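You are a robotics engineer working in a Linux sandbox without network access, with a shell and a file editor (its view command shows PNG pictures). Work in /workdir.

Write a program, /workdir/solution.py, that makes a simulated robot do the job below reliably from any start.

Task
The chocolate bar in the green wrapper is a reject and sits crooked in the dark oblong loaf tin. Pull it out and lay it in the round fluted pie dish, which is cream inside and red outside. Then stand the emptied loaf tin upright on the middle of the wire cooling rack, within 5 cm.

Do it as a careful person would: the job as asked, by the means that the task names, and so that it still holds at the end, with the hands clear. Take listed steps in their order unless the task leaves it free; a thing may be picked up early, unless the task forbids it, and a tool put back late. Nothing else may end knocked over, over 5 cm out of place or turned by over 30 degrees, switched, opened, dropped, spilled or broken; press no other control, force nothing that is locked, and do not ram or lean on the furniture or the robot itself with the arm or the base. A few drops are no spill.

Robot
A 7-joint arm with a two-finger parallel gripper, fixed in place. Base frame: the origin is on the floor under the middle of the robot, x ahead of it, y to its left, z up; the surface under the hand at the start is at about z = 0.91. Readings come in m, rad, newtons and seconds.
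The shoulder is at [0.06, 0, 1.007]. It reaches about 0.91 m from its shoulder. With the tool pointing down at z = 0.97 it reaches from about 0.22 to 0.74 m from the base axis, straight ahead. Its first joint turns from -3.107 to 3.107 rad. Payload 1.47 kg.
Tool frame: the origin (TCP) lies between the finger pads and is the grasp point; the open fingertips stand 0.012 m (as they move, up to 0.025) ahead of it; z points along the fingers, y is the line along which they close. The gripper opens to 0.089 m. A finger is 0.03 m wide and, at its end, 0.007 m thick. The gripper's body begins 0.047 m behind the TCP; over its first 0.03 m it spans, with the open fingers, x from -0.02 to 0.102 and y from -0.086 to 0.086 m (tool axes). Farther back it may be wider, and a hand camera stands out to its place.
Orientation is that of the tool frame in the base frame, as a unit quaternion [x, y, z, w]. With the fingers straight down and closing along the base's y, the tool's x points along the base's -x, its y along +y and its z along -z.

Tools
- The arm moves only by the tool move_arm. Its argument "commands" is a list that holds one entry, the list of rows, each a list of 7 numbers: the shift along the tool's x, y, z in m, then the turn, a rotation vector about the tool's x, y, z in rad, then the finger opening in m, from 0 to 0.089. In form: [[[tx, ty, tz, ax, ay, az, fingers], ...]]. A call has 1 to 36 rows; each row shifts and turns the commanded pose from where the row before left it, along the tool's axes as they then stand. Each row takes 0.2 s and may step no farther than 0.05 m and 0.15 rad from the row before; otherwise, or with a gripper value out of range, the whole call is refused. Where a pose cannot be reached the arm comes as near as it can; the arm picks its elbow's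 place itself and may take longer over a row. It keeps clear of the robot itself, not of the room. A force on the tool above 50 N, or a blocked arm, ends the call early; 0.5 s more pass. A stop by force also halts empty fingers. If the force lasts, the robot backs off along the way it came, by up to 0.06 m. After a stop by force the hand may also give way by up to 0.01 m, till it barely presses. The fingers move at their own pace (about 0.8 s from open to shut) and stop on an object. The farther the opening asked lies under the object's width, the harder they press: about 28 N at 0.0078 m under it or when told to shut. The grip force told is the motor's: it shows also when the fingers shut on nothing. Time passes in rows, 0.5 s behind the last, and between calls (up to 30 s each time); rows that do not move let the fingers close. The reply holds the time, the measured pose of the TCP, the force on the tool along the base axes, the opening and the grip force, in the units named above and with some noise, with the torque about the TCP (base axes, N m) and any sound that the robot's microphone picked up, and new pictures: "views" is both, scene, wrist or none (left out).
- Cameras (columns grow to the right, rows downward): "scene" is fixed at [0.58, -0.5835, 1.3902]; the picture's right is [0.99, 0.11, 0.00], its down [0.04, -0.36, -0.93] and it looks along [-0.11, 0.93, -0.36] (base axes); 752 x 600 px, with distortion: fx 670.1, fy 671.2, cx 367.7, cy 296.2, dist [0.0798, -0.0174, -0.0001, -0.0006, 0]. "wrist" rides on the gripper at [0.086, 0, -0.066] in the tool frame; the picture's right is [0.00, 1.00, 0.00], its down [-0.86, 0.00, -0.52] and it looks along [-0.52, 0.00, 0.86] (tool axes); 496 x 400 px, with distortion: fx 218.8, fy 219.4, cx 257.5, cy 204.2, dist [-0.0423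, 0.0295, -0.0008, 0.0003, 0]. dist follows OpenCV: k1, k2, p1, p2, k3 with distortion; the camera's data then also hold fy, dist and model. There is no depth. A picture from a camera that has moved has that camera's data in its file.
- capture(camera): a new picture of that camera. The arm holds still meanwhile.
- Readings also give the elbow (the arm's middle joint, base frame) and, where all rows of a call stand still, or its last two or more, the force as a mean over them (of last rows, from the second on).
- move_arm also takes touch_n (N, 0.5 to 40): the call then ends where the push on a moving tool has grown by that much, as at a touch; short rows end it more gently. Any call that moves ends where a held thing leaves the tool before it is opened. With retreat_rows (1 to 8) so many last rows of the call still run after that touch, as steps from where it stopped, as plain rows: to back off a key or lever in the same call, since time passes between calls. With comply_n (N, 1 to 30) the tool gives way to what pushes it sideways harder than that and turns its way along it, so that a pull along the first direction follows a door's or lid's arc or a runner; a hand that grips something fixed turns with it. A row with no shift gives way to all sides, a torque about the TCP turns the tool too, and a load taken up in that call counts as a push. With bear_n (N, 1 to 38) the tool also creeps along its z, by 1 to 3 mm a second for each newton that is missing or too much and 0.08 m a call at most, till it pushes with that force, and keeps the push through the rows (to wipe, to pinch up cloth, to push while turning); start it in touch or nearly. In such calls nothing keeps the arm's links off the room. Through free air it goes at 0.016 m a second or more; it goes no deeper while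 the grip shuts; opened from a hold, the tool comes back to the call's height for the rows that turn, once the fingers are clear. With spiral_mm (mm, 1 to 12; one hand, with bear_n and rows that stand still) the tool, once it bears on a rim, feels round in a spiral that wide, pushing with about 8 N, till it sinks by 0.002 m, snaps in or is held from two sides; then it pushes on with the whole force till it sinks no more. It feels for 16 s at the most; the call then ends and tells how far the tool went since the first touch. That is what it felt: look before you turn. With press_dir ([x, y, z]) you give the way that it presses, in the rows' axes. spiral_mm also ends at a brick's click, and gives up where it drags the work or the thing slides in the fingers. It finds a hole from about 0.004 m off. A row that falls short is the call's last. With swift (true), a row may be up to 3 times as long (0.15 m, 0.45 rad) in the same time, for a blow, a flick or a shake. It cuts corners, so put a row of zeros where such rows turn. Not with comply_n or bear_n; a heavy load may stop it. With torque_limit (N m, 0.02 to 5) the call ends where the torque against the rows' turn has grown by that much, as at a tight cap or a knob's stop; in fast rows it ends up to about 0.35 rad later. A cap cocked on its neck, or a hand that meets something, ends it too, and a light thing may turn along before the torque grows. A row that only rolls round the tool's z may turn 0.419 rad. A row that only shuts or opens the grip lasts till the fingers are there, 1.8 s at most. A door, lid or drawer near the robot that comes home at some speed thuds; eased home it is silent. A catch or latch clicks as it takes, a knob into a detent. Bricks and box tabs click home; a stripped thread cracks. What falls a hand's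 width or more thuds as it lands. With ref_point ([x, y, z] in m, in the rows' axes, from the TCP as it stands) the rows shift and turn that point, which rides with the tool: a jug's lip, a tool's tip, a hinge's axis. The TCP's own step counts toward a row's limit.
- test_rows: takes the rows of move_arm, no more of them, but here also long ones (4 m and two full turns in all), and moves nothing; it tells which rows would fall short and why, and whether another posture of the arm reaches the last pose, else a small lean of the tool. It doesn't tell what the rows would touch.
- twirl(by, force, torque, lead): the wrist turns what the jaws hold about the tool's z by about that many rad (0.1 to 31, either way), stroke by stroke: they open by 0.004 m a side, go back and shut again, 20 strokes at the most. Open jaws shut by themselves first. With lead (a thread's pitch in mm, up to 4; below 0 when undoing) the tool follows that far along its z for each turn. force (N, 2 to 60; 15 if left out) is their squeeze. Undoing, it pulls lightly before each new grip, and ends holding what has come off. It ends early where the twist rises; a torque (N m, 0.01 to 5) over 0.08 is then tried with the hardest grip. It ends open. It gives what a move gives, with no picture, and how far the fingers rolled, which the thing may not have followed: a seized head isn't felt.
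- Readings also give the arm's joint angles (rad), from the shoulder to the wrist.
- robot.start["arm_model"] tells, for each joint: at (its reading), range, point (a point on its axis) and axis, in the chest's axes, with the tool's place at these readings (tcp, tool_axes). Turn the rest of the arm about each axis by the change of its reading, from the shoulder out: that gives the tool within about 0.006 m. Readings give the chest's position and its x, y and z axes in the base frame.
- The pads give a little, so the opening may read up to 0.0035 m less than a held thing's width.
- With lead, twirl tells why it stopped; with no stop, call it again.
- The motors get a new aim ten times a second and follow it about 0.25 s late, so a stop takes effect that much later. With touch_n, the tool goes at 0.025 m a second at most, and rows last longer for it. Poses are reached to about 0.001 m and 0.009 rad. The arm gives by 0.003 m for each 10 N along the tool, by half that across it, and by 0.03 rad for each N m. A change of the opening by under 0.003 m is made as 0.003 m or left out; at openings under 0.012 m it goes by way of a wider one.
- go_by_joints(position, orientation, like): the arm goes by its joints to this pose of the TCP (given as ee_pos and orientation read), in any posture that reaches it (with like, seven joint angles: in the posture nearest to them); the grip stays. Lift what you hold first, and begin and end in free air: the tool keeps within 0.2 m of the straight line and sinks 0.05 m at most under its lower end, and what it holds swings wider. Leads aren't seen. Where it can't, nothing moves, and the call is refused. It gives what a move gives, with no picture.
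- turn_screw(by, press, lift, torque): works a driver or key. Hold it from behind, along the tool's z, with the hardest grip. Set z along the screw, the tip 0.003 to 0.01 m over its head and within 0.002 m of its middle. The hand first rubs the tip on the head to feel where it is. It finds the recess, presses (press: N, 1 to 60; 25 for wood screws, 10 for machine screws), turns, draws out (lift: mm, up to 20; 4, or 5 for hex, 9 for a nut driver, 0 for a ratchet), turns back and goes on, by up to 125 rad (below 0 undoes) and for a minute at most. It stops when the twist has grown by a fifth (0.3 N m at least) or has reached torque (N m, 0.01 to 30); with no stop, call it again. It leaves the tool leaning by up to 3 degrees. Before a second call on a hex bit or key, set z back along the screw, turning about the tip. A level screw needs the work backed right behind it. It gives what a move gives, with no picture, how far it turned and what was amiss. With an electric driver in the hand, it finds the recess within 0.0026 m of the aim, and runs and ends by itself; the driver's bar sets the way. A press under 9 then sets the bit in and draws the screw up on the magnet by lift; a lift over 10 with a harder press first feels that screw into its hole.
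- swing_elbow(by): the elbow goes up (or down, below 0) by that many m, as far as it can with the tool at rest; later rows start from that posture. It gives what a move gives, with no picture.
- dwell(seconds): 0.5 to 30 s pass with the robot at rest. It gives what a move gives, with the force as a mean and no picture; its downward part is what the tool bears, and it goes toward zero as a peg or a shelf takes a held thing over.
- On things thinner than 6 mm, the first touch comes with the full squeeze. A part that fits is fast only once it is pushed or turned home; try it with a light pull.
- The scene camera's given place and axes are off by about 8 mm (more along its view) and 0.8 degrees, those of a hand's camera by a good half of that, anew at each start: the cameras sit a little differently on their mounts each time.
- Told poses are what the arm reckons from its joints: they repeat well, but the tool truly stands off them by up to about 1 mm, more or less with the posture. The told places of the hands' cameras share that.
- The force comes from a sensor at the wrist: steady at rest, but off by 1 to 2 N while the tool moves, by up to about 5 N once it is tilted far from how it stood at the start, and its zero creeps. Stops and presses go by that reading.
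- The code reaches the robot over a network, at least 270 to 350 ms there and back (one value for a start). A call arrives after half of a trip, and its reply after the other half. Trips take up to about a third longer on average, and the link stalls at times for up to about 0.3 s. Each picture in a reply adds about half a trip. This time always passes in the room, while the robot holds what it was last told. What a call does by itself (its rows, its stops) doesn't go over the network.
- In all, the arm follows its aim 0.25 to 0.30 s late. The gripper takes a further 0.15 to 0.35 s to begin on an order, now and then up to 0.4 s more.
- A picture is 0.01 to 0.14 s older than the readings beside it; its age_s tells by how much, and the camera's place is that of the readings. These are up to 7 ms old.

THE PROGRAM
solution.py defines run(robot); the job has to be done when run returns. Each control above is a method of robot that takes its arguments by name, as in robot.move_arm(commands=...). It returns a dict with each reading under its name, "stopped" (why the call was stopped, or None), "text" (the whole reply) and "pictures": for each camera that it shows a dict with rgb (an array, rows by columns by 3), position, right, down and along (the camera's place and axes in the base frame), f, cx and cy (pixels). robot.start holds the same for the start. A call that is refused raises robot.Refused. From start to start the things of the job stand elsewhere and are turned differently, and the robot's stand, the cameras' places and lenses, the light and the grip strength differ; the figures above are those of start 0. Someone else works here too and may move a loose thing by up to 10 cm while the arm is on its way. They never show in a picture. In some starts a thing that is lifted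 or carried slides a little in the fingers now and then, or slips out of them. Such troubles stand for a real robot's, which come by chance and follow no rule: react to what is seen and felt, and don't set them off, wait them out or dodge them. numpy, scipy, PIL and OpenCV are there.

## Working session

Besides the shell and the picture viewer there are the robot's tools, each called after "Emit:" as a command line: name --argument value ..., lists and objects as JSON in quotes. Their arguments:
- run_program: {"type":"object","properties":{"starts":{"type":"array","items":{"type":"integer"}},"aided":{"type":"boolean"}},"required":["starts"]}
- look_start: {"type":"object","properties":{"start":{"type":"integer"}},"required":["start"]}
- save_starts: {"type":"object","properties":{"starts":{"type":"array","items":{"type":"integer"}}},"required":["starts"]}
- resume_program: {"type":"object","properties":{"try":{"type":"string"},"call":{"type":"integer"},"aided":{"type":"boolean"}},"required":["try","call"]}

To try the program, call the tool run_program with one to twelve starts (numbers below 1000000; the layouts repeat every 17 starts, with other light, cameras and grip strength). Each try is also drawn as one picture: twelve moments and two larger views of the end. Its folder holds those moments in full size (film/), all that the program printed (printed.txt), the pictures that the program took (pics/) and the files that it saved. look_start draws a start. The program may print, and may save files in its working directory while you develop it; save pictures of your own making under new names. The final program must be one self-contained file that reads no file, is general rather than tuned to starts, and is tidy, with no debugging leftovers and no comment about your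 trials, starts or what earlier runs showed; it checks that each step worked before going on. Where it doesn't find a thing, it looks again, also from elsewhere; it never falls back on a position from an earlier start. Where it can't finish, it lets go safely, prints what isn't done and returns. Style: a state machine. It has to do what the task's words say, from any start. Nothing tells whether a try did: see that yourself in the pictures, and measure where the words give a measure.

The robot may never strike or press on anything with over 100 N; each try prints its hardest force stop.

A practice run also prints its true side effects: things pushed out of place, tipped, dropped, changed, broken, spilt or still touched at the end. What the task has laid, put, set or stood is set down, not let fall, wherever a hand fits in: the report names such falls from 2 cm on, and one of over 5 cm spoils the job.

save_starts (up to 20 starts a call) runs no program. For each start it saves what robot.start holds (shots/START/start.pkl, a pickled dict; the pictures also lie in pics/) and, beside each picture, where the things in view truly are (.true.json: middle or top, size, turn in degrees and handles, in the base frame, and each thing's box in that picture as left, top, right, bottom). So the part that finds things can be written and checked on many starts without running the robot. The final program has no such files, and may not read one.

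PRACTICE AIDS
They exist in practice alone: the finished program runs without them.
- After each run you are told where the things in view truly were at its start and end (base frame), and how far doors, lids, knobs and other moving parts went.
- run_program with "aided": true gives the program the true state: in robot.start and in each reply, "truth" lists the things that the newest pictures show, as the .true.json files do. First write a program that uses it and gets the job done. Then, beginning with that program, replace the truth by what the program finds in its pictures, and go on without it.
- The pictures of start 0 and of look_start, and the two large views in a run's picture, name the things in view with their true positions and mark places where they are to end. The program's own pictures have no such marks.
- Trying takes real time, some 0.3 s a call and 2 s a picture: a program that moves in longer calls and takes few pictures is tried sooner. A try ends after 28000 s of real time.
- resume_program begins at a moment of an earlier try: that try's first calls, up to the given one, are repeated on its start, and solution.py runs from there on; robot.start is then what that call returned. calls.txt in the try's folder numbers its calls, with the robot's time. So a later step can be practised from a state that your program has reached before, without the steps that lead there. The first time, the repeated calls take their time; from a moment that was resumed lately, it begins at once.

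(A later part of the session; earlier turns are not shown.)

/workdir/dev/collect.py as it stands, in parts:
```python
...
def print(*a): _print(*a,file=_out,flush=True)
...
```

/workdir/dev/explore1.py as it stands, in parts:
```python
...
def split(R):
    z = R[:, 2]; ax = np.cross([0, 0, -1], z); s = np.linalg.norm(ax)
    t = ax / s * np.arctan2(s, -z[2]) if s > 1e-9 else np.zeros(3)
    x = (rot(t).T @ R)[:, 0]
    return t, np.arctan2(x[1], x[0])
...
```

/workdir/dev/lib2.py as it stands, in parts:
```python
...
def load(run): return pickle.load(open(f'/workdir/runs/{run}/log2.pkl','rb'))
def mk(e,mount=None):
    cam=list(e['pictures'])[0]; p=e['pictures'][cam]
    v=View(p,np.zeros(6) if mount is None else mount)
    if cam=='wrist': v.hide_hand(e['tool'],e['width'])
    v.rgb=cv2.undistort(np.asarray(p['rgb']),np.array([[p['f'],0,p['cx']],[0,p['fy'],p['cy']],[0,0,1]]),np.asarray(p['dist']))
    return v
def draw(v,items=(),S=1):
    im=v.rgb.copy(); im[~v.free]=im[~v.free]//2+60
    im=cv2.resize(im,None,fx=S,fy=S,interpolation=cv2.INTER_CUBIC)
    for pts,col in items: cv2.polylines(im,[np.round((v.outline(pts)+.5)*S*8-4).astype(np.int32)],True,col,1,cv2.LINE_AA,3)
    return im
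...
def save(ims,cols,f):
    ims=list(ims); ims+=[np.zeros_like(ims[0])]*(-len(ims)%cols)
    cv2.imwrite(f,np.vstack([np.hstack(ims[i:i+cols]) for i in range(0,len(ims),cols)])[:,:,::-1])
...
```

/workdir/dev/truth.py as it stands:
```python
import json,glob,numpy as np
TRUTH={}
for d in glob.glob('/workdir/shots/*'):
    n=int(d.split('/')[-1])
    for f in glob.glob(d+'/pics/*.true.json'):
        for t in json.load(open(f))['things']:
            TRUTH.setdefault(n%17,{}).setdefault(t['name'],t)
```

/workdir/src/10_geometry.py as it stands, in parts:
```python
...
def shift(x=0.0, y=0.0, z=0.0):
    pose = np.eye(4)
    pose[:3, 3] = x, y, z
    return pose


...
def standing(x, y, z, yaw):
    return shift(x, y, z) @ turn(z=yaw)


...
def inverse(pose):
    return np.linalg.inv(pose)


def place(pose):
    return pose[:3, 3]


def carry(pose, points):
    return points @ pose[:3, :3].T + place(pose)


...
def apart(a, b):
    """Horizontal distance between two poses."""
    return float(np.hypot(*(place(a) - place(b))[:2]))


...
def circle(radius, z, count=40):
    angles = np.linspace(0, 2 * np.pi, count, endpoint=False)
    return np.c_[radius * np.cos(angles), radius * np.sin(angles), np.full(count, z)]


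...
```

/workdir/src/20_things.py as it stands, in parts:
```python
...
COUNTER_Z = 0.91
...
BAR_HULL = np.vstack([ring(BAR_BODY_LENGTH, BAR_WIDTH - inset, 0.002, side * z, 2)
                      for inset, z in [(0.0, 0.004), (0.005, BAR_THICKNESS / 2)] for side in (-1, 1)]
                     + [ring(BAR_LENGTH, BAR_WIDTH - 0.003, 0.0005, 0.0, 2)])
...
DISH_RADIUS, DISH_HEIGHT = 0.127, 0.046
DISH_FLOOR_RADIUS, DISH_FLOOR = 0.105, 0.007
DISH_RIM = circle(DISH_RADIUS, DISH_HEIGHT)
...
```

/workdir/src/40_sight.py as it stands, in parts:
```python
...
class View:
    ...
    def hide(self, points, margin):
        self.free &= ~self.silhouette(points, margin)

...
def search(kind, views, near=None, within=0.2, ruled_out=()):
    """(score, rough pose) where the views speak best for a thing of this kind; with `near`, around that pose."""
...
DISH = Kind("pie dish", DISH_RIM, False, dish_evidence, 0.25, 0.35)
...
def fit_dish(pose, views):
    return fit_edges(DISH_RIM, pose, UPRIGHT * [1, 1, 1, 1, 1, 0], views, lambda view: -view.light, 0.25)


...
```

Emit:
run_program --starts '[171,182,185,186,187,190]'

```text
start 171: the program ran to its end; ended at 476 s after 252 calls; force stops 0; side effects: none; picture: runs/017_start171/film.png
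truly, at the start (base frame, m): chocolate bar middle [0.591, 0.525, 0.919], turned -137.0 degrees; pie dish top [0.678, 0.216, 0.917], turned -176.0 degrees; loaf tin middle [0.37, 0.056, 0.945], turned -97.0 degrees; rack top [0.575, -0.308, 0.928], turned -89.0 degrees; cooker oven dial middle [0.298, 0.442, 0.857], turned to 0.0 degrees (shut 0.0, open 260.0); pie dish middle [0.678, 0.216, 0.932], turned -176.0 degrees; cooker front right knob middle [0.298, 0.573, 0.857], turned to 180.0 degrees (shut 180.0, open 0.0); cooker-side drawer middle [0.455, 0.18, 0.771], slid to 0.0 (shut 0.0, open 0.38)
truly, at the end (base frame, m): chocolate bar middle [0.68, 0.217, 0.924], turned -161.0 degrees; pie dish top [0.678, 0.216, 0.917], turned -176.0 degrees; loaf tin middle [0.576, -0.311, 0.963], turned 92.0 degrees; pie dish middle [0.678, 0.216, 0.932], turned -176.0 degrees; cooker-side drawer middle [0.455, 0.18, 0.771], slid to 0.0 (shut 0.0, open 0.38)
truly, parts that move: cooker oven dial turns from 0 (shut) to 260 (open) degrees: 0 at the start, 0 to 0 on the way, 0 at the end; cooker front right knob turns from 180 (shut) to 0 (open) degrees: 180 at the start, 180 to 180 on the way, 180 at the end; cooker-side drawer slides from 0 (shut) to 380 (open) mm: 0 at the start, 0 to 0 on the way, 0 at the end; corner drawer slides from 0 (shut) to 380 (open) mm: 0 at the start, 0 to 0 on the way, 0 at the end; cooker back right knob turns from 180 (shut) to 0 (open) degrees: 180 at the start, 180 to 180 on the way, 180 at the end; cooker back left knob turns from 180 (shut) to 0 (open) degrees: 180 at the start, 180 to 180 on the way, 180 at the end; microwave timer dial turns from 0 (shut) to 270 (open) degrees: 0 at the start, 0 to 0 on the way, 0 at the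 end; microwave power dial turns from -60 (shut) to 60 (open) degrees: 60 at the start, 60 to 60 on the way, 60 at the end
STRESS lose cooling rack
STRESS bar [-0.0249  0.0722  0.    ]
The bar isn't where it was; looking again.
STRESS pie dish [-0.0341 -0.0889  0.    ]
The bar slipped out of the fingers; looking for it.
STRESS cooling rack [ 0.0024 -0.0734  0.    ]
The tin doesn't hang level and free; setting it down.
Done: the bar lies in the dish and the tin stands on the middle of the rack.

start 182: the program ran to its end; ended at 335 s after 184 calls; force stops 0; side effects: none; picture: runs/017_start182/film.png
truly, at the start (base frame, m): chocolate bar middle [0.317, 0.412, 0.964], turned 145.0 degrees; pie dish top [0.188, 0.586, 0.917], turned -130.0 degrees; loaf tin middle [0.334, 0.4, 0.945], turned -125.0 degrees; rack top [0.62, 0.226, 0.928], turned -47.0 degrees; pie dish middle [0.188, 0.586, 0.932], turned -130.0 degrees
truly, at the end (base frame, m): chocolate bar middle [0.194, 0.585, 0.924], turned -177.0 degrees; pie dish top [0.188, 0.586, 0.917], turned -130.0 degrees; loaf tin middle [0.619, 0.232, 0.963], turned 133.0 degrees; rack top [0.62, 0.226, 0.928], turned -47.0 degrees; pie dish middle [0.188, 0.586, 0.932], turned -130.0 degrees
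truly, parts that move: cooker-side drawer slides from 0 (shut) to 380 (open) mm: 0 at the start, 0 to 0 on the way, 0 at the end; cooker oven dial turns from 0 (shut) to 260 (open) degrees: 0 at the start, 0 to 0 on the way, 0 at the end; cooker front right knob turns from 180 (shut) to 0 (open) degrees: 180 at the start, 180 to 180 on the way, 180 at the end; corner drawer slides from 0 (shut) to 380 (open) mm: 0 at the start, 0 to 0 on the way, 0 at the end; microwave timer dial turns from 0 (shut) to 270 (open) degrees: 0 at the start, 0 to 0 on the way, 0 at the end
STRESS lose loaf tin
STRESS bar [0.0433 0.0202 0.    ]
The bar isn't where it was; looking again.
STRESS pie dish [ 0.027  -0.0166  0.    ]
The bar slipped out of the fingers; looking for it.
STRESS cooling rack [0.0163 0.0326 0.    ]
Done: the bar lies in the dish and the tin stands on the middle of the rack.

start 185: the program ran to its end; ended at 278 s after 159 calls; force stops 0; side effects: none; picture: runs/017_start185/film.png
truly, at the start (base frame, m): chocolate bar middle [0.376, 0.416, 0.964], turned -45.0 degrees; pie dish top [0.121, 0.542, 0.917], turned 122.0 degrees; loaf tin middle [0.36, 0.431, 0.945], turned 45.0 degrees; rack top [0.563, 0.274, 0.928], turned -129.0 degrees; cooling rack middle [0.563, 0.274, 0.919], turned -129.0 degrees; batter bowl middle [0.627, -0.165, 0.978], turned -21.0 degrees
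truly, at the end (base frame, m): chocolate bar middle [0.117, 0.545, 0.924], turned -36.0 degrees; pie dish top [0.121, 0.542, 0.917], turned 122.0 degrees; loaf tin middle [0.572, 0.275, 0.963], turned 52.0 degrees; pie dish middle [0.121, 0.542, 0.932], turned 122.0 degrees; cooker oven dial middle [-0.066, 0.63, 0.857], turned to 0.0 degrees (shut 0.0, open 260.0); cooker-side drawer middle [0.23, 0.556, 0.771], slid to 0.0 (shut 0.0, open 0.38); cooker front right knob middle [-0.159, 0.722, 0.857], turned to 180.0 degrees (shut 180.0, open 0.0)
truly, parts that move: corner drawer slides from 0 (shut) to 380 (open) mm: 0 at the start, 0 to 0 on the way, 0 at the end; cooker-side drawer slides from 0 (shut) to 380 (open) mm: 0 at the start, 0 to 0 on the way, 0 at the end; cooker oven dial turns from 0 (shut) to 260 (open) degrees: 0 at the start, 0 to 0 on the way, 0 at the end; cooker front right knob turns from 180 (shut) to 0 (open) degrees: 180 at the start, 180 to 180 on the way, 180 at the end
STRESS lose None
STRESS bar [-0.0256  0.0854  0.    ]
The bar isn't where it was; looking again.
STRESS pie dish [-0.0214 -0.0839  0.    ]
The dish isn't seen under the bar; looking for it.
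STRESS cooling rack [-0.06    0.0259  0.    ]
Done: the bar lies in the dish and the tin stands on the middle of the rack.

start 186: the program ran to its end; ended at 451 s after 239 calls; force stops 0; side effects: none; picture: runs/017_start186/film.png
truly, at the start (base frame, m): chocolate bar middle [0.348, 0.376, 0.964], turned 131.0 degrees; pie dish top [0.282, 0.596, 0.917], turned -40.0 degrees; loaf tin middle [0.362, 0.359, 0.945], turned -139.0 degrees; rack top [0.696, 0.253, 0.928], turned -39.0 degrees; pie dish middle [0.282, 0.596, 0.932], turned -40.0 degrees; cooling rack middle [0.696, 0.253, 0.919], turned -39.0 degrees; corner drawer middle [0.523, 0.262, 0.77], slid to 0.0 (shut 0.0, open 0.38)
truly, at the end (base frame, m): chocolate bar middle [0.286, 0.596, 0.924], turned 159.0 degrees; pie dish top [0.282, 0.596, 0.917], turned -40.0 degrees; loaf tin middle [0.705, 0.246, 0.963], turned 142.0 degrees; pie dish middle [0.282, 0.596, 0.932], turned -40.0 degrees; cooker-side drawer middle [0.265, 0.52, 0.771], slid to 0.0 (shut 0.0, open 0.38); cooker oven dial middle [-0.031, 0.594, 0.857], turned to 0.0 degrees (shut 0.0, open 260.0)
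truly, parts that move: corner drawer slides from 0 (shut) to 380 (open) mm: 0 at the start, 0 to 0 on the way, 0 at the end; cooker-side drawer slides from 0 (shut) to 380 (open) mm: 0 at the start, 0 to 0 on the way, 0 at the end; cooker oven dial turns from 0 (shut) to 260 (open) degrees: 0 at the start, 0 to 0 on the way, 0 at the end; cooker front right knob turns from 180 (shut) to 0 (open) degrees: 180 at the start, 180 to 180 on the way, 180 at the end; microwave power dial turns from -60 (shut) to 60 (open) degrees: 60 at the start, 60 to 60 on the way, 60 at the end; microwave timer dial turns from 0 (shut) to 270 (open) degrees: 0 at the start, 0 to 0 on the way, 0 at the end
STRESS lose cooling rack
STRESS bar [-0.0307 -0.0702  0.    ]
The bar isn't where it was; looking again.
STRESS pie dish [0.0441 0.0119 0.    ]
The dish isn't seen under the bar; looking for it.
The tin slipped out of the fingers; looking for it.
STRESS cooling rack [ 0.0417 -0.0881  0.    ]
The tin doesn't hang level and free; setting it down.
The tin slipped out of the fingers; looking for it.
The tin doesn't hang level and free; setting it down.
Done: the bar lies in the dish and the tin stands on the middle of the rack.

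start 187: the program ran to its end; ended at 313 s after 165 calls; force stops 0; side effects: none; picture: runs/017_start187/film.png
truly, at the start (base frame, m): chocolate bar middle [0.293, 0.373, 0.964], turned 130.0 degrees; pie dish top [0.246, 0.68, 0.917], turned 138.0 degrees; loaf tin middle [0.307, 0.356, 0.945], turned -141.0 degrees; rack top [0.636, 0.243, 0.928], turned -42.0 degrees
truly, at the end (base frame, m): chocolate bar middle [0.247, 0.687, 0.924], turned -120.0 degrees; pie dish top [0.246, 0.68, 0.917], turned 138.0 degrees; loaf tin middle [0.637, 0.241, 0.963], turned 137.0 degrees; pie dish middle [0.246, 0.68, 0.932], turned 138.0 degrees; cooker-side drawer middle [0.195, 0.52, 0.771], slid to 0.0 (shut 0.0, open 0.38)
truly, parts that move: corner drawer slides from 0 (shut) to 380 (open) mm: 0 at the start, 0 to 0 on the way, 0 at the end; cooker-side drawer slides from 0 (shut) to 380 (open) mm: 0 at the start, 0 to 0 on the way, 0 at the end; cooker oven dial turns from 0 (shut) to 260 (open) degrees: 0 at the start, 0 to 0 on the way, 0 at the end; cooker front right knob turns from 180 (shut) to 0 (open) degrees: 180 at the start, 180 to 180 on the way, 180 at the end; microwave power dial turns from -60 (shut) to 60 (open) degrees: 60 at the start, 60 to 60 on the way, 60 at the end; microwave door turns from 0 (shut) to 92 (open) degrees: 0 at the start, 0 to 0 on the way, 0 at the end; microwave timer dial turns from 0 (shut) to 270 (open) degrees: 0 at the start, 0 to 0 on the way, 0 at the end
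STRESS lose cooling rack
STRESS bar [ 0.0704 -0.0708  0.    ]
The bar isn't where it was; looking again.
STRESS pie dish [-0.0553  0.0199  0.    ]
The dish isn't seen under the bar; looking for it.
STRESS cooling rack [ 0.0387 -0.0084  0.    ]
The tin doesn't hang level and free; setting it down.
Done: the bar lies in the dish and the tin stands on the middle of the rack.

start 190: the program ran to its end; ended at 675 s after 373 calls; force stops 0; side effects: none; picture: runs/017_start190/film.png
truly, at the start (base frame, m): chocolate bar middle [0.34, 0.381, 0.964], turned -45.0 degrees; pie dish top [0.16, 0.55, 0.917], turned -134.0 degrees; loaf tin middle [0.325, 0.396, 0.945], turned 45.0 degrees; rack top [0.573, 0.234, 0.928], turned -45.0 degrees; pie dish middle [0.16, 0.55, 0.932], turned -134.0 degrees; cooker oven dial middle [-0.102, 0.594, 0.857], turned to 0.0 degrees (shut 0.0, open 260.0); cooker-side drawer middle [0.195, 0.52, 0.771], slid to 0.0 (shut 0.0, open 0.38)
truly, at the end (base frame, m): chocolate bar middle [0.175, 0.623, 0.946], turned -56.0 degrees; pie dish top [0.16, 0.55, 0.917], turned -134.0 degrees; loaf tin middle [0.325, 0.396, 0.945], turned 45.0 degrees; rack top [0.573, 0.234, 0.928], turned -45.0 degrees; pie dish middle [0.16, 0.55, 0.932], turned -134.0 degrees; cooker-side drawer middle [0.195, 0.52, 0.771], slid to 0.0 (shut 0.0, open 0.38); cooker oven dial middle [-0.102, 0.594, 0.857], turned to 0.0 degrees (shut 0.0, open 260.0)
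truly, parts that move: cooker oven dial turns from 0 (shut) to 260 (open) degrees: 0 at the start, 0 to 0 on the way, 0 at the end; cooker-side drawer slides from 0 (shut) to 380 (open) mm: 0 at the start, 0 to 0 on the way, 0 at the end; corner drawer slides from 0 (shut) to 380 (open) mm: 0 at the start, 0 to 0 on the way, 0 at the end; microwave timer dial turns from 0 (shut) to 270 (open) degrees: 0 at the start, 0 to 0 on the way, 0 at the end; cooker front right knob turns from 180 (shut) to 0 (open) degrees: 180 at the start, 180 to 180 on the way, 180 at the end
STRESS lose pie dish
STRESS bar [-0.0306 -0.0007  0.    ]
The bar isn't where it was; looking again.
STRESS pie dish [0.0218 0.0902 0.    ]
The dish isn't seen under the bar; looking for it.
The dish can't be seen past the bar; laying it down to look again.
The bar slipped out of the fingers; looking for it.
The fingers didn't get round the bar; looking again.
The fingers didn't get round the bar; looking again.
The fingers didn't get round the bar; looking again.
The fingers didn't get round the bar; looking again.
The fingers didn't get round the bar; looking again.
The fingers didn't get round the bar; looking again.
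The fingers didn't get round the bar; looking again.
The fingers didn't get round the bar; looking again.
The fingers didn't get round the bar; looking again.
The fingers didn't get round the bar; looking again.
The fingers didn't get round the bar; looking again.
The fingers didn't get round the bar; looking again.
The fingers didn't get round the bar; looking again.
Not done: the chocolate bar isn't known to lie in the pie dish.
Not done: the loaf tin isn't known to stand on the middle of the rack.
```

```bash
cd /workdir && awk '/STRESS pie dish/{p=1} p' runs/017_start190/out.txt | grep -v "travel\|search pie\|open 0.089" | cut -c1-200 | head -95
```

```text
STRESS pie dish [0.0218 0.0902 0.    ]
== CARRY_BAR
  go True [-0. -0. -1.  0. -0.  0.]  t104.5 j[ 1.28  0.16 -0.08  1.66 -0.53  1.63  2.05] F[-0.2, -0.5, -1.2] w0.0751 
  go True [ 0. -1.  0. -2.  1.  0.]  t109.0 j[ 1.35  0.79  0.08  0.66 -0.05  1.69  2.37] F[-0.3, 0.0, -1.1] w0.0751 
  pic 26 wrist
    fit_bar 0.78 (0.1778 0.6461 1.0444 h124.2 t3.1) 
    fit_dish 0.38 (0.2225 0.5913 0.9100 h0.0 t0.0) 
    share 0.211
== SEEK_DISH
  go False [ -1.  -1. -57.  -1.   3.   0.]  t111.0 j[ 1.37  0.91  0.06  0.39 -0.04  1.84  2.37] F[-0.5, -0.4, -0.8] w0.0751 
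  go True [-0.  0.  0.  0.  1. -3.]  t113.7 j[ 1.52  0.42 -0.06  1.29 -0.24  1.2   2.5 ] F[-0.4, -0.1, -1.0] w0.0751 
  pic 27 wrist
  go True [-0. -0.  0. -2.  1.  4.]  t116.8 j[1.38 0.86 0.01 0.49 0.   1.79 2.35] F[-0.2, -0.3, -1.0] w0.0751 
  pic 28 wrist
    fit_dish 0.00 (0.1450 0.5900 0.9100 h0.0 t0.0) 
    fit_dish 0.00 (0.1492 0.5873 0.9100 h0.0 t0.0) 
  go False [ 1.  1. 70. -8.  2. -3.] 4 t125.8 j[ 1.38  0.66  0.01  1.1  -0.    1.37  2.36] F[-0.4, -0.3, 0.0] w0.0751 stopped in row 6: the force on the tool changed by as much a
  go True [-0.  0.  0.  0. -0.  0.]  t130.5 j[ 1.38  0.79  0.01  0.61 -0.    1.72  2.36] F[-0.4, -0.3, -0.1] w0.0888 
== INSPECT_BAR
  go False [ -1.  -1. -50.   0.  -0.   0.]  t133.2 j[ 1.38  0.85  0.01  0.48 -0.    1.79  2.36] F[-0.2, 0.0, -0.1] w0.0888 
  pic 29 wrist
    fit_dish 0.80 (0.1608 0.5512 0.9100 h0.0 t0.0) 
  pic 30 wrist
    fit_dish 0.83 (0.1610 0.5511 0.9100 h0.0 t0.0) 
  pic 31 wrist
  pic 32 wrist
  go True [-0.  0.  0. -2.  1.  2.]  t142.4 j[ 1.67  0.15 -0.02  1.54 -0.32  1.32  2.17] F[-0.3, -0.2, 0.0] w0.0888 
  pic 33 wrist
    fit_bar 0.97 (0.1762 0.6284 0.9442 h124.0 t15.6) 
  go True [-0.  0. -0. -0. -0. -0.]  t146.0 j[ 1.67  0.16 -0.02  1.48 -0.32  1.38  2.15] F[-0.5, -0.6, -0.1] w0.0888 
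  pic 34 wrist
   search loaf tin 1 0.91 (0.3250 0.3950 0.9100 h45.0 t0.0)
    fit_tin 1.00 (0.3252 0.3968 0.9100 h45.0 t0.0) 
== TAKE_BAR
    bar_grip (array([-0.02  ,  0.    , -0.0146,  0.2738,  0.    , -3.1296]), 0.089)
  go True [ 1. -0. -0.  0.  1. -1.]  t155.8 j[1.34 0.4  0.02 1.16 0.01 1.47 2.34] F[-0.3, -0.2, 0.2] w0.0888 
  go True [-0. -0.  0.  0.  1. -1.]  t158.1 j[1.33 0.39 0.03 1.39 0.01 1.25 2.34] F[-0.3, -0.3, -0.1] w0.0888 
  pic 35 wrist
    fit_bar 0.90 (0.1757 0.6285 0.9444 h124.0 t15.6) 
  go True [-0.  1. -1.  1. -9. -1.]  t160.9 j[ 1.34  0.41  0.03  1.43 -0.    1.2   2.35] F[-0.4, -0.2, 0.0] w0.0888 
  go True [ 0. -1.  1. -0.  6.  5.] 4 t163.9 j[1.33 0.44 0.04 1.53 0.   1.06 2.34] F[-0.7, -1.2, 1.7] w0.0892 
  open 0.0 0.0755 None
== CARRY_BAR
  go False [ -4.  -3. -40.   1.   2.  -0.]  t168.6 j[1.33 0.42 0.04 1.43 0.   1.18 2.34] F[-0.3, -0.3, -0.1] w0.0536 stopped in row 7: the held thing left the tool; the commande
  go True [-0. -0. -0.  0. -0. -0.]  t173.8 j[ 1.32  0.4   0.04  1.2  -0.    1.43  2.34] F[-0.4, -0.3, -0.1] w0.0888 
== INSPECT_BAR
  go True [-0.  0. -0.  0. -0. -0.]  t177.3 j[ 1.32  0.44  0.04  1.05 -0.    1.53  2.34] F[-0.2, -0.4, -0.2] w0.0888 
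  pic 36 wrist
    fit_dish 0.82 (0.1607 0.5511 0.9100 h0.0 t0.0) 
  pic 37 wrist
  pic 38 wrist
  go True [-0. -1.  0. -0.  0. -0.]  t185.5 j[ 1.62  0.12  0.04  1.58 -0.32  1.33  2.18] F[-0.4, -0.5, -0.1] w0.0888 
  pic 39 wrist
    fit_bar 0.96 (0.1758 0.6254 0.9442 h123.7 t15.1) 
  go True [ 0. -0.  0. -0.  0. -0.]  t189.8 j[ 1.62  0.12  0.05  1.52 -0.32  1.38  2.16] F[-0.6, -0.4, 0.0] w0.0888 
  pic 40 wrist
   search loaf tin 1 0.91 (0.3250 0.3950 0.9100 h45.0 t0.0)
    fit_tin 1.00 (0.3255 0.3968 0.9100 h45.0 t0.0) 
== TAKE_BAR
    bar_grip (array([-0.02  ,  0.    , -0.0046,  0.2738,  0.    , -3.1296]), 0.089)
  go True [-1.  0. -0. -8.  2.  2.]  t198.4 j[ 1.37  0.41 -0.03  1.16  0.04  1.47  2.32] F[-0.3, -0.2, -0.2] w0.0888 
  go True [ 0. -0. -0.  3.  3.  0.]  t200.7 j[ 1.36  0.41 -0.02  1.37  0.05  1.27  2.32] F[-0.3, -0.2, 0.1] w0.0888 
  pic 41 wrist
    fit_bar 0.89 (0.1750 0.6255 0.9441 h123.6 t15.3) 
  go True [-1.  0. -0.  3. -4. -4.]  t203.5 j[ 1.38  0.4  -0.03  1.46  0.02  1.17  2.35] F[-0.5, -0.5, -0.1] w0.0888 
  go False [ 1. -0.  7. -6. -0.  5.] 4 t206.6 j[ 1.38  0.44 -0.02  1.54  0.02  1.05  2.34] F[-1.6, -1.5, 0.3] w0.0888 stopped in row 3: the force on the tool changed by as much a
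  go True [-0.  0.  0. -1.  3. -2.]  t210.8 j[ 1.38  0.37 -0.02  1.37  0.01  1.28  2.34] F[-0.6, -0.2, -0.2] w0.0888 
== INSPECT_BAR
  go True [-0. -0.  1. -1.  3.  1.]  t214.7 j[ 1.37  0.44 -0.01  1.05  0.01  1.54  2.35] F[-0.4, -0.5, -0.3] w0.0888 
  pic 42 wrist
    fit_dish 0.83 (0.1607 0.5509 0.9100 h0.0 t0.0) 
  pic 43 wrist
  pic 44 wrist
  go True [ 1. -1. -0. -0. -0.  0.]  t221.6 j[ 1.65  0.14 -0.03  1.51 -0.3   1.41  1.79] F[-0.5, -0.3, -0.3] w0.0888 
  pic 45 wrist
    fit_bar 0.93 (0.1754 0.6256 0.9436 h123.6 t15.6) 
  go True [ 0.  0. -0. -0. -0.  0.]  t226.2 j[ 1.65  0.15 -0.02  1.47 -0.3   1.44  1.78] F[-0.3, -0.2, -0.3] w0.0888 
  pic 46 wrist
   search loaf tin 1 0.91 (0.3250 0.3950 0.9100 h45.0 t0.0)
    fit_tin 1.00 (0.3255 0.3970 0.9100 h45.0 t0.0) 
== TAKE_BAR
    bar_grip (array([-0.02  ,  0.    , -0.0022,  0.    ,  0.    ,  0.    ]), 0.089)
  go True [ 0.  0.  0.  3.  4. -6.]  t238.5 j[ 1.13  0.17  0.19  1.57  0.09  1.16 -0.87] F[-0.2, -0.4, 0.0] w0.0888 
  go True [-0.  0. -1. -2. -1. -0.]  t240.8 j[ 1.21  0.25  0.12  1.68  0.11  0.97 -0.89] F[-0.3, -0.2, 0.0] w0.0888 
  pic 47 wrist
    fit_bar 0.93 (0.1757 0.6254 0.9428 h123.4 t16.3) 
  go True [-0.  0.  0. -1. -4.  4.]  t243.6 j[ 1.21  0.26  0.12  1.73  0.1   0.88 -0.89] F[-0.3, -0.3, 0.1] w0.0888 
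  go False [-1. -0.  5.  6. -4. -2.] 4 t246.7 j[ 1.22  0.34  0.13  1.76  0.09  0.78 -0.87] F[-1.2, -1.4, 0.0] w0.0888 stopped in row 3: the force on the tool changed by as much a
  go True [-0. -0.  0.  2. -1. -3.]  t251.0 j[ 1.18  0.2   0.14  1.7   0.1   0.98 -0.88] F[-0.4, -0.1, -0.1] w0.0888 
== INSPECT_BAR
  go True [ 1.  1. -0. -2.  1. -0.]  t254.9 j[ 1.17  0.21  0.16  1.44  0.08  1.23 -0.84] F[-0.3, -0.2, -0.2] w0.0888 
  pic 48 wrist
    fit_dish 0.87 (0.1601 0.5502 0.9100 h0.0 t0.0) 
  pic 49 wrist
  pic 50 wrist
```

```bash
cd /workdir && cat > /tmp/v.py <<'E'
exec(open('/workdir/dev/lib2.py').read())
L=load('017_start190'); m=L['mount']
dish=standing(0.1607,0.551,COUNTER_Z,0)
ims=[]
for i in (27,28,36,39,41,47):
    v=mk(L['log'][i],m); ims.append(draw(v,[(carry(dish,DISH_RIM),(255,255,0)),(carry(dish,circle(DISH_FLOOR_RADIUS,DISH_FLOOR)),(0,255,255))]))
save(ims,3,'/tmp/v1.png')
E
python3 /tmp/v.py; grep "go False.* 4 t\|bar_grip" runs/017_start190/out.txt | cut -c1-140 | tail -22
```

```text
    bar_grip (array([-0.02  ,  0.    , -0.0046,  0.2738,  0.    , -3.1296]), 0.089)
  go False [ 0. -0.  5. -6.  1.  4.] 4 t283.3 j[ 1.34  0.43  0.04  1.57 -0.02  1.01  2.37] F[-1.5, -1.2, 0.2] w0.0888 stopped in row 3: the 
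    bar_grip (array([-0.02  ,  0.    , -0.0022,  0.    ,  0.    ,  0.    ]), 0.089)
  go False [-1. -1.  6.  6. -1.  4.] 4 t323.8 j[ 1.27  0.34  0.08  1.75  0.1   0.78 -0.88] F[-1.8, -1.0, -0.2] w0.0888 stopped in row 3: the
    bar_grip (array([-0.02  ,  0.    , -0.0064,  0.5455,  0.    , -3.0939]), 0.089)
  go False [-0.  0.  6. -7. -3. -3.] 4 t363.1 j[ 1.48  0.51 -0.09  1.41 -0.1   1.2   2.45] F[-1.0, -1.3, 0.2] w0.0888 stopped in row 3: the 
    bar_grip (array([-0.02  ,  0.    , -0.0022,  0.    ,  0.    ,  0.    ]), 0.089)
  go False [-1.  0.  5.  5. -4.  1.] 4 t401.9 j[ 1.26  0.34  0.08  1.76  0.13  0.78 -0.9 ] F[-1.2, -1.4, 0.2] w0.0888 stopped in row 3: the 
    bar_grip (array([-0.02  ,  0.    , -0.0046,  0.2738,  0.    , -3.1296]), 0.089)
  go False [-0.  0.  5. -3.  8. -6.] 4 t440.3 j[ 1.36  0.41  0.01  1.59 -0.01  0.99  2.37] F[-1.2, -1.3, -0.1] w0.0888 stopped in row 3: the
    bar_grip (array([-0.02  ,  0.    , -0.0022, -0.    ,  0.    , -3.1416]), 0.089)
  go False [ 0. -0.  6. -0. -1.  1.] 4 t476.3 j[1.27 0.36 0.07 1.71 0.16 0.85 2.22] F[-1.2, -1.4, -0.2] w0.0888 stopped in row 3: the force 
    bar_grip (array([-0.02  ,  0.    , -0.0022,  0.    ,  0.    ,  0.    ]), 0.089)
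  go False [-0. -0.  3.  3. -3. -1.] 4 t515.8 j[ 1.28  0.34  0.07  1.76  0.11  0.78 -0.89] F[-1.4, -1.2, -0.2] w0.0888 stopped in row 3: the
    bar_grip (array([-0.02  ,  0.    , -0.0046,  0.2738,  0.    , -3.1296]), 0.089)
  go False [ 1.  0.  6. -5.  7. -1.] 4 t552.7 j[ 1.37  0.42 -0.01  1.58  0.    1.    2.36] F[-1.1, -1.2, 0.4] w0.0888 stopped in row 3: the 
    bar_grip (array([-0.02  ,  0.    , -0.0046,  0.2738,  0.    , -3.1296]), 0.089)
  go False [ 0. -1.  3.  1.  1.  1.] 4 t589.6 j[ 1.36  0.43  0.01  1.56 -0.02  1.02  2.37] F[-1.3, -1.3, -0.2] w0.0888 stopped in row 3: the
    bar_grip (array([-0.02  ,  0.    , -0.0022,  0.    ,  0.    ,  0.    ]), 0.089)
  go False [-0.  1.  6. -2.  2.  3.] 4 t628.7 j[ 1.26  0.34  0.08  1.74  0.12  0.8  -0.9 ] F[-1.2, -1.4, -0.3] w0.0888 stopped in row 2: the
    bar_grip (array([-0.02  ,  0.    , -0.0046,  0.2738,  0.    , -3.1296]), 0.089)
  go False [ 1.  0.  4. -3.  3. -4.] 4 t666.8 j[ 1.37  0.41  0.    1.59 -0.01  0.99  2.38] F[-1.3, -1.5, 0.0] w0.0888 stopped in row 3: the 
```

View /tmp/v1.png

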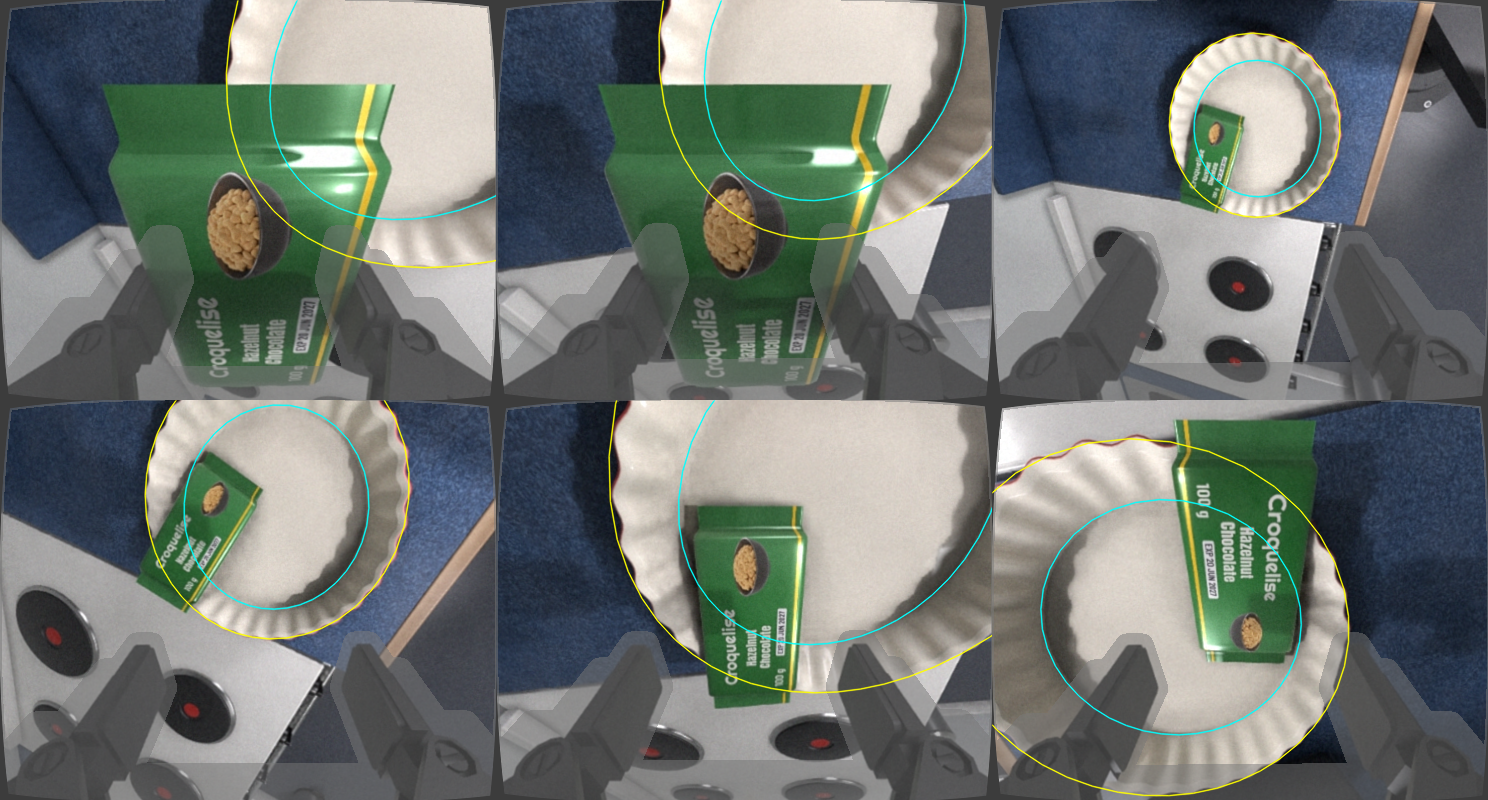

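```bash
cd /workdir && cat > /tmp/v.py <<'E'
exec(open('/workdir/dev/lib2.py').read())
L=load('017_start190'); m=L['mount']
dish=standing(0.1607,0.551,COUNTER_Z,0)
ims=[]
for i in (39,47):
    v=mk(L['log'][i],m); ims.append(draw(v,[(carry(dish,circle(0.091,DISH_FLOOR)),(0,255,255)),(carry(dish,circle(0.118,DISH_HEIGHT)),(255,0,255))],S=1.5))
save(ims,2,'/tmp/v1.png')
E
python3 /tmp/v.py
cat > dev/s1.py <<'E'
exec(open('/workdir/dev/lib2.py').read()); exec(open('/workdir/dev/truth.py').read())
import re,time
for f in sorted(glob.glob('/workdir/runs/01[67]_*/log2.pkl')):
    run=f.split('/')[-2]; L=load(run); n=int(run.split('start')[1])%17
    dish=standing(*TRUTH[n]['pie dish']['top'][:2],COUNTER_Z,0)
    out=open(f'/workdir/runs/{run}/out.txt').read()
    for blk in out.split('== ')[1:]:
        if blk.startswith('CARRY_BAR'):
            fb=re.findall(r'fit_bar \S+ \((\S+) (\S+) (\S+) h(\S+) t',blk); ip=re.findall(r'pic (\d+)',blk)
            if fb and ip:
                b=standing(*map(float,fb[0][:3]),np.radians(float(fb[0][3]))); grip=inverse(b)@L['log'][int(ip[0])]['tool']
        if not blk.startswith('SEEK_DISH'): continue
        idx=[int(x) for x in re.findall(r'pic (\d+)',blk)]
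        vs=[]
        for i in idx:
            e=L['log'][i]; v=mk(e,L['mount']); v.hide(carry(e['tool']@inverse(grip),BAR_HULL),14); vs.append(v)
        last=standing(*place(b)[:2],COUNTER_Z,0)
        t=time.time()
        rough=search(DISH,vs,last,within=0.13)[1]
        fits=[fit_dish(rough@shift(x,y),[v]) for x,y in itertools.product((-0.04,-0.02,0,0.02,0.04),repeat=2) for v in vs]
        best=max(fits,key=lambda f:f.points*f.support)
        wrong=[f for f in fits if apart(f.pose,dish)>0.02]
        w=max(wrong,key=lambda f:f.points*f.support) if wrong else None
        print(run,len(vs),'off %.3f rough %.3f best %.3f s %.2f n %d'%(apart(last,dish),apart(rough,dish),apart(best.pose,dish),best.support,best.points),'| wrong',w and '%.2f n %d'%(w.support,w.points),'%.1fs'%(time.time()-t),flush=True)
E
python3 dev/s1.py
```

```text
016_start171 3 off 0.065 rough 0.002 best 0.002 s 0.96 n 81 | wrong 0.00 n 0 1.6s
016_start171 3 off 0.087 rough 0.002 best 0.002 s 0.95 n 184 | wrong 0.24 n 36 2.5s
016_start171 1 off 0.087 rough 0.102 best 0.002 s 0.80 n 39 | wrong 0.00 n 0 0.2s
016_start172 3 off 0.093 rough 0.009 best 0.003 s 0.99 n 72 | wrong 0.00 n 0 1.8s
016_start172 3 off 0.055 rough 0.074 best 0.003 s 0.92 n 69 | wrong 0.78 n 14 1.4s
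016_start172 3 off 0.095 rough 0.009 best 0.003 s 1.00 n 77 | wrong 0.00 n 0 1.4s
016_start174 2 off 0.054 rough 0.025 best 0.002 s 0.75 n 60 | wrong 0.23 n 18 0.6s
016_start174 2 off 0.072 rough 0.005 best 0.002 s 0.99 n 75 | wrong 0.10 n 12 0.9s
016_start174 2 off 0.074 rough 0.006 best 0.001 s 0.93 n 78 | wrong 0.19 n 26 0.6s
016_start178 3 off 0.095 rough 0.008 best 0.002 s 0.96 n 49 | wrong 0.00 n 0 0.6s
016_start178 3 off 0.052 rough 0.003 best 0.002 s 0.94 n 107 | wrong 0.22 n 15 2.0s
016_start178 2 off 0.101 rough 0.002 best 0.004 s 0.85 n 58 | wrong 0.00 n 0 0.9s
016_start179 1 off 0.060 rough 0.070 best 0.004 s 0.96 n 22 | wrong 0.00 n 0 0.2s
016_start179 1 off 0.081 rough 0.002 best 0.002 s 0.88 n 94 | wrong 0.00 n 0 0.8s
016_start182 2 off 0.054 rough 0.002 best 0.002 s 0.98 n 94 | wrong 0.24 n 35 1.2s
016_start184 2 off 0.053 rough 0.167 best 0.149 s 0.19 n 31 | wrong 0.19 n 31 0.6s
016_start184 3 off 0.057 rough 0.001 best 0.001 s 0.83 n 132 | wrong 0.30 n 33 2.1s
016_start184 2 off 0.097 rough 0.007 best 0.002 s 1.00 n 76 | wrong 0.00 n 0 0.7s
016_start192 2 off 0.069 rough 0.071 best 0.062 s 0.90 n 35 | wrong 0.90 n 35 0.8s
016_start192 2 off 0.065 rough 0.006 best 0.002 s 0.87 n 85 | wrong 0.46 n 37 1.8s
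016_start192 2 off 0.077 rough 0.003 best 0.000 s 0.85 n 62 | wrong 0.47 n 46 2.0s
017_start185 3 off 0.084 rough 0.005 best 0.001 s 0.91 n 112 | wrong 0.20 n 22 2.6s
017_start186 2 off 0.049 rough 0.003 best 0.001 s 0.83 n 137 | wrong 0.51 n 35 1.5s
017_start187 2 off 0.057 rough 0.004 best 0.000 s 1.00 n 56 | wrong 0.00 n 0 1.2s
017_start190 2 off 0.098 rough 0.036 best 0.003 s 0.66 n 46 | wrong 0.44 n 48 1.0s
```

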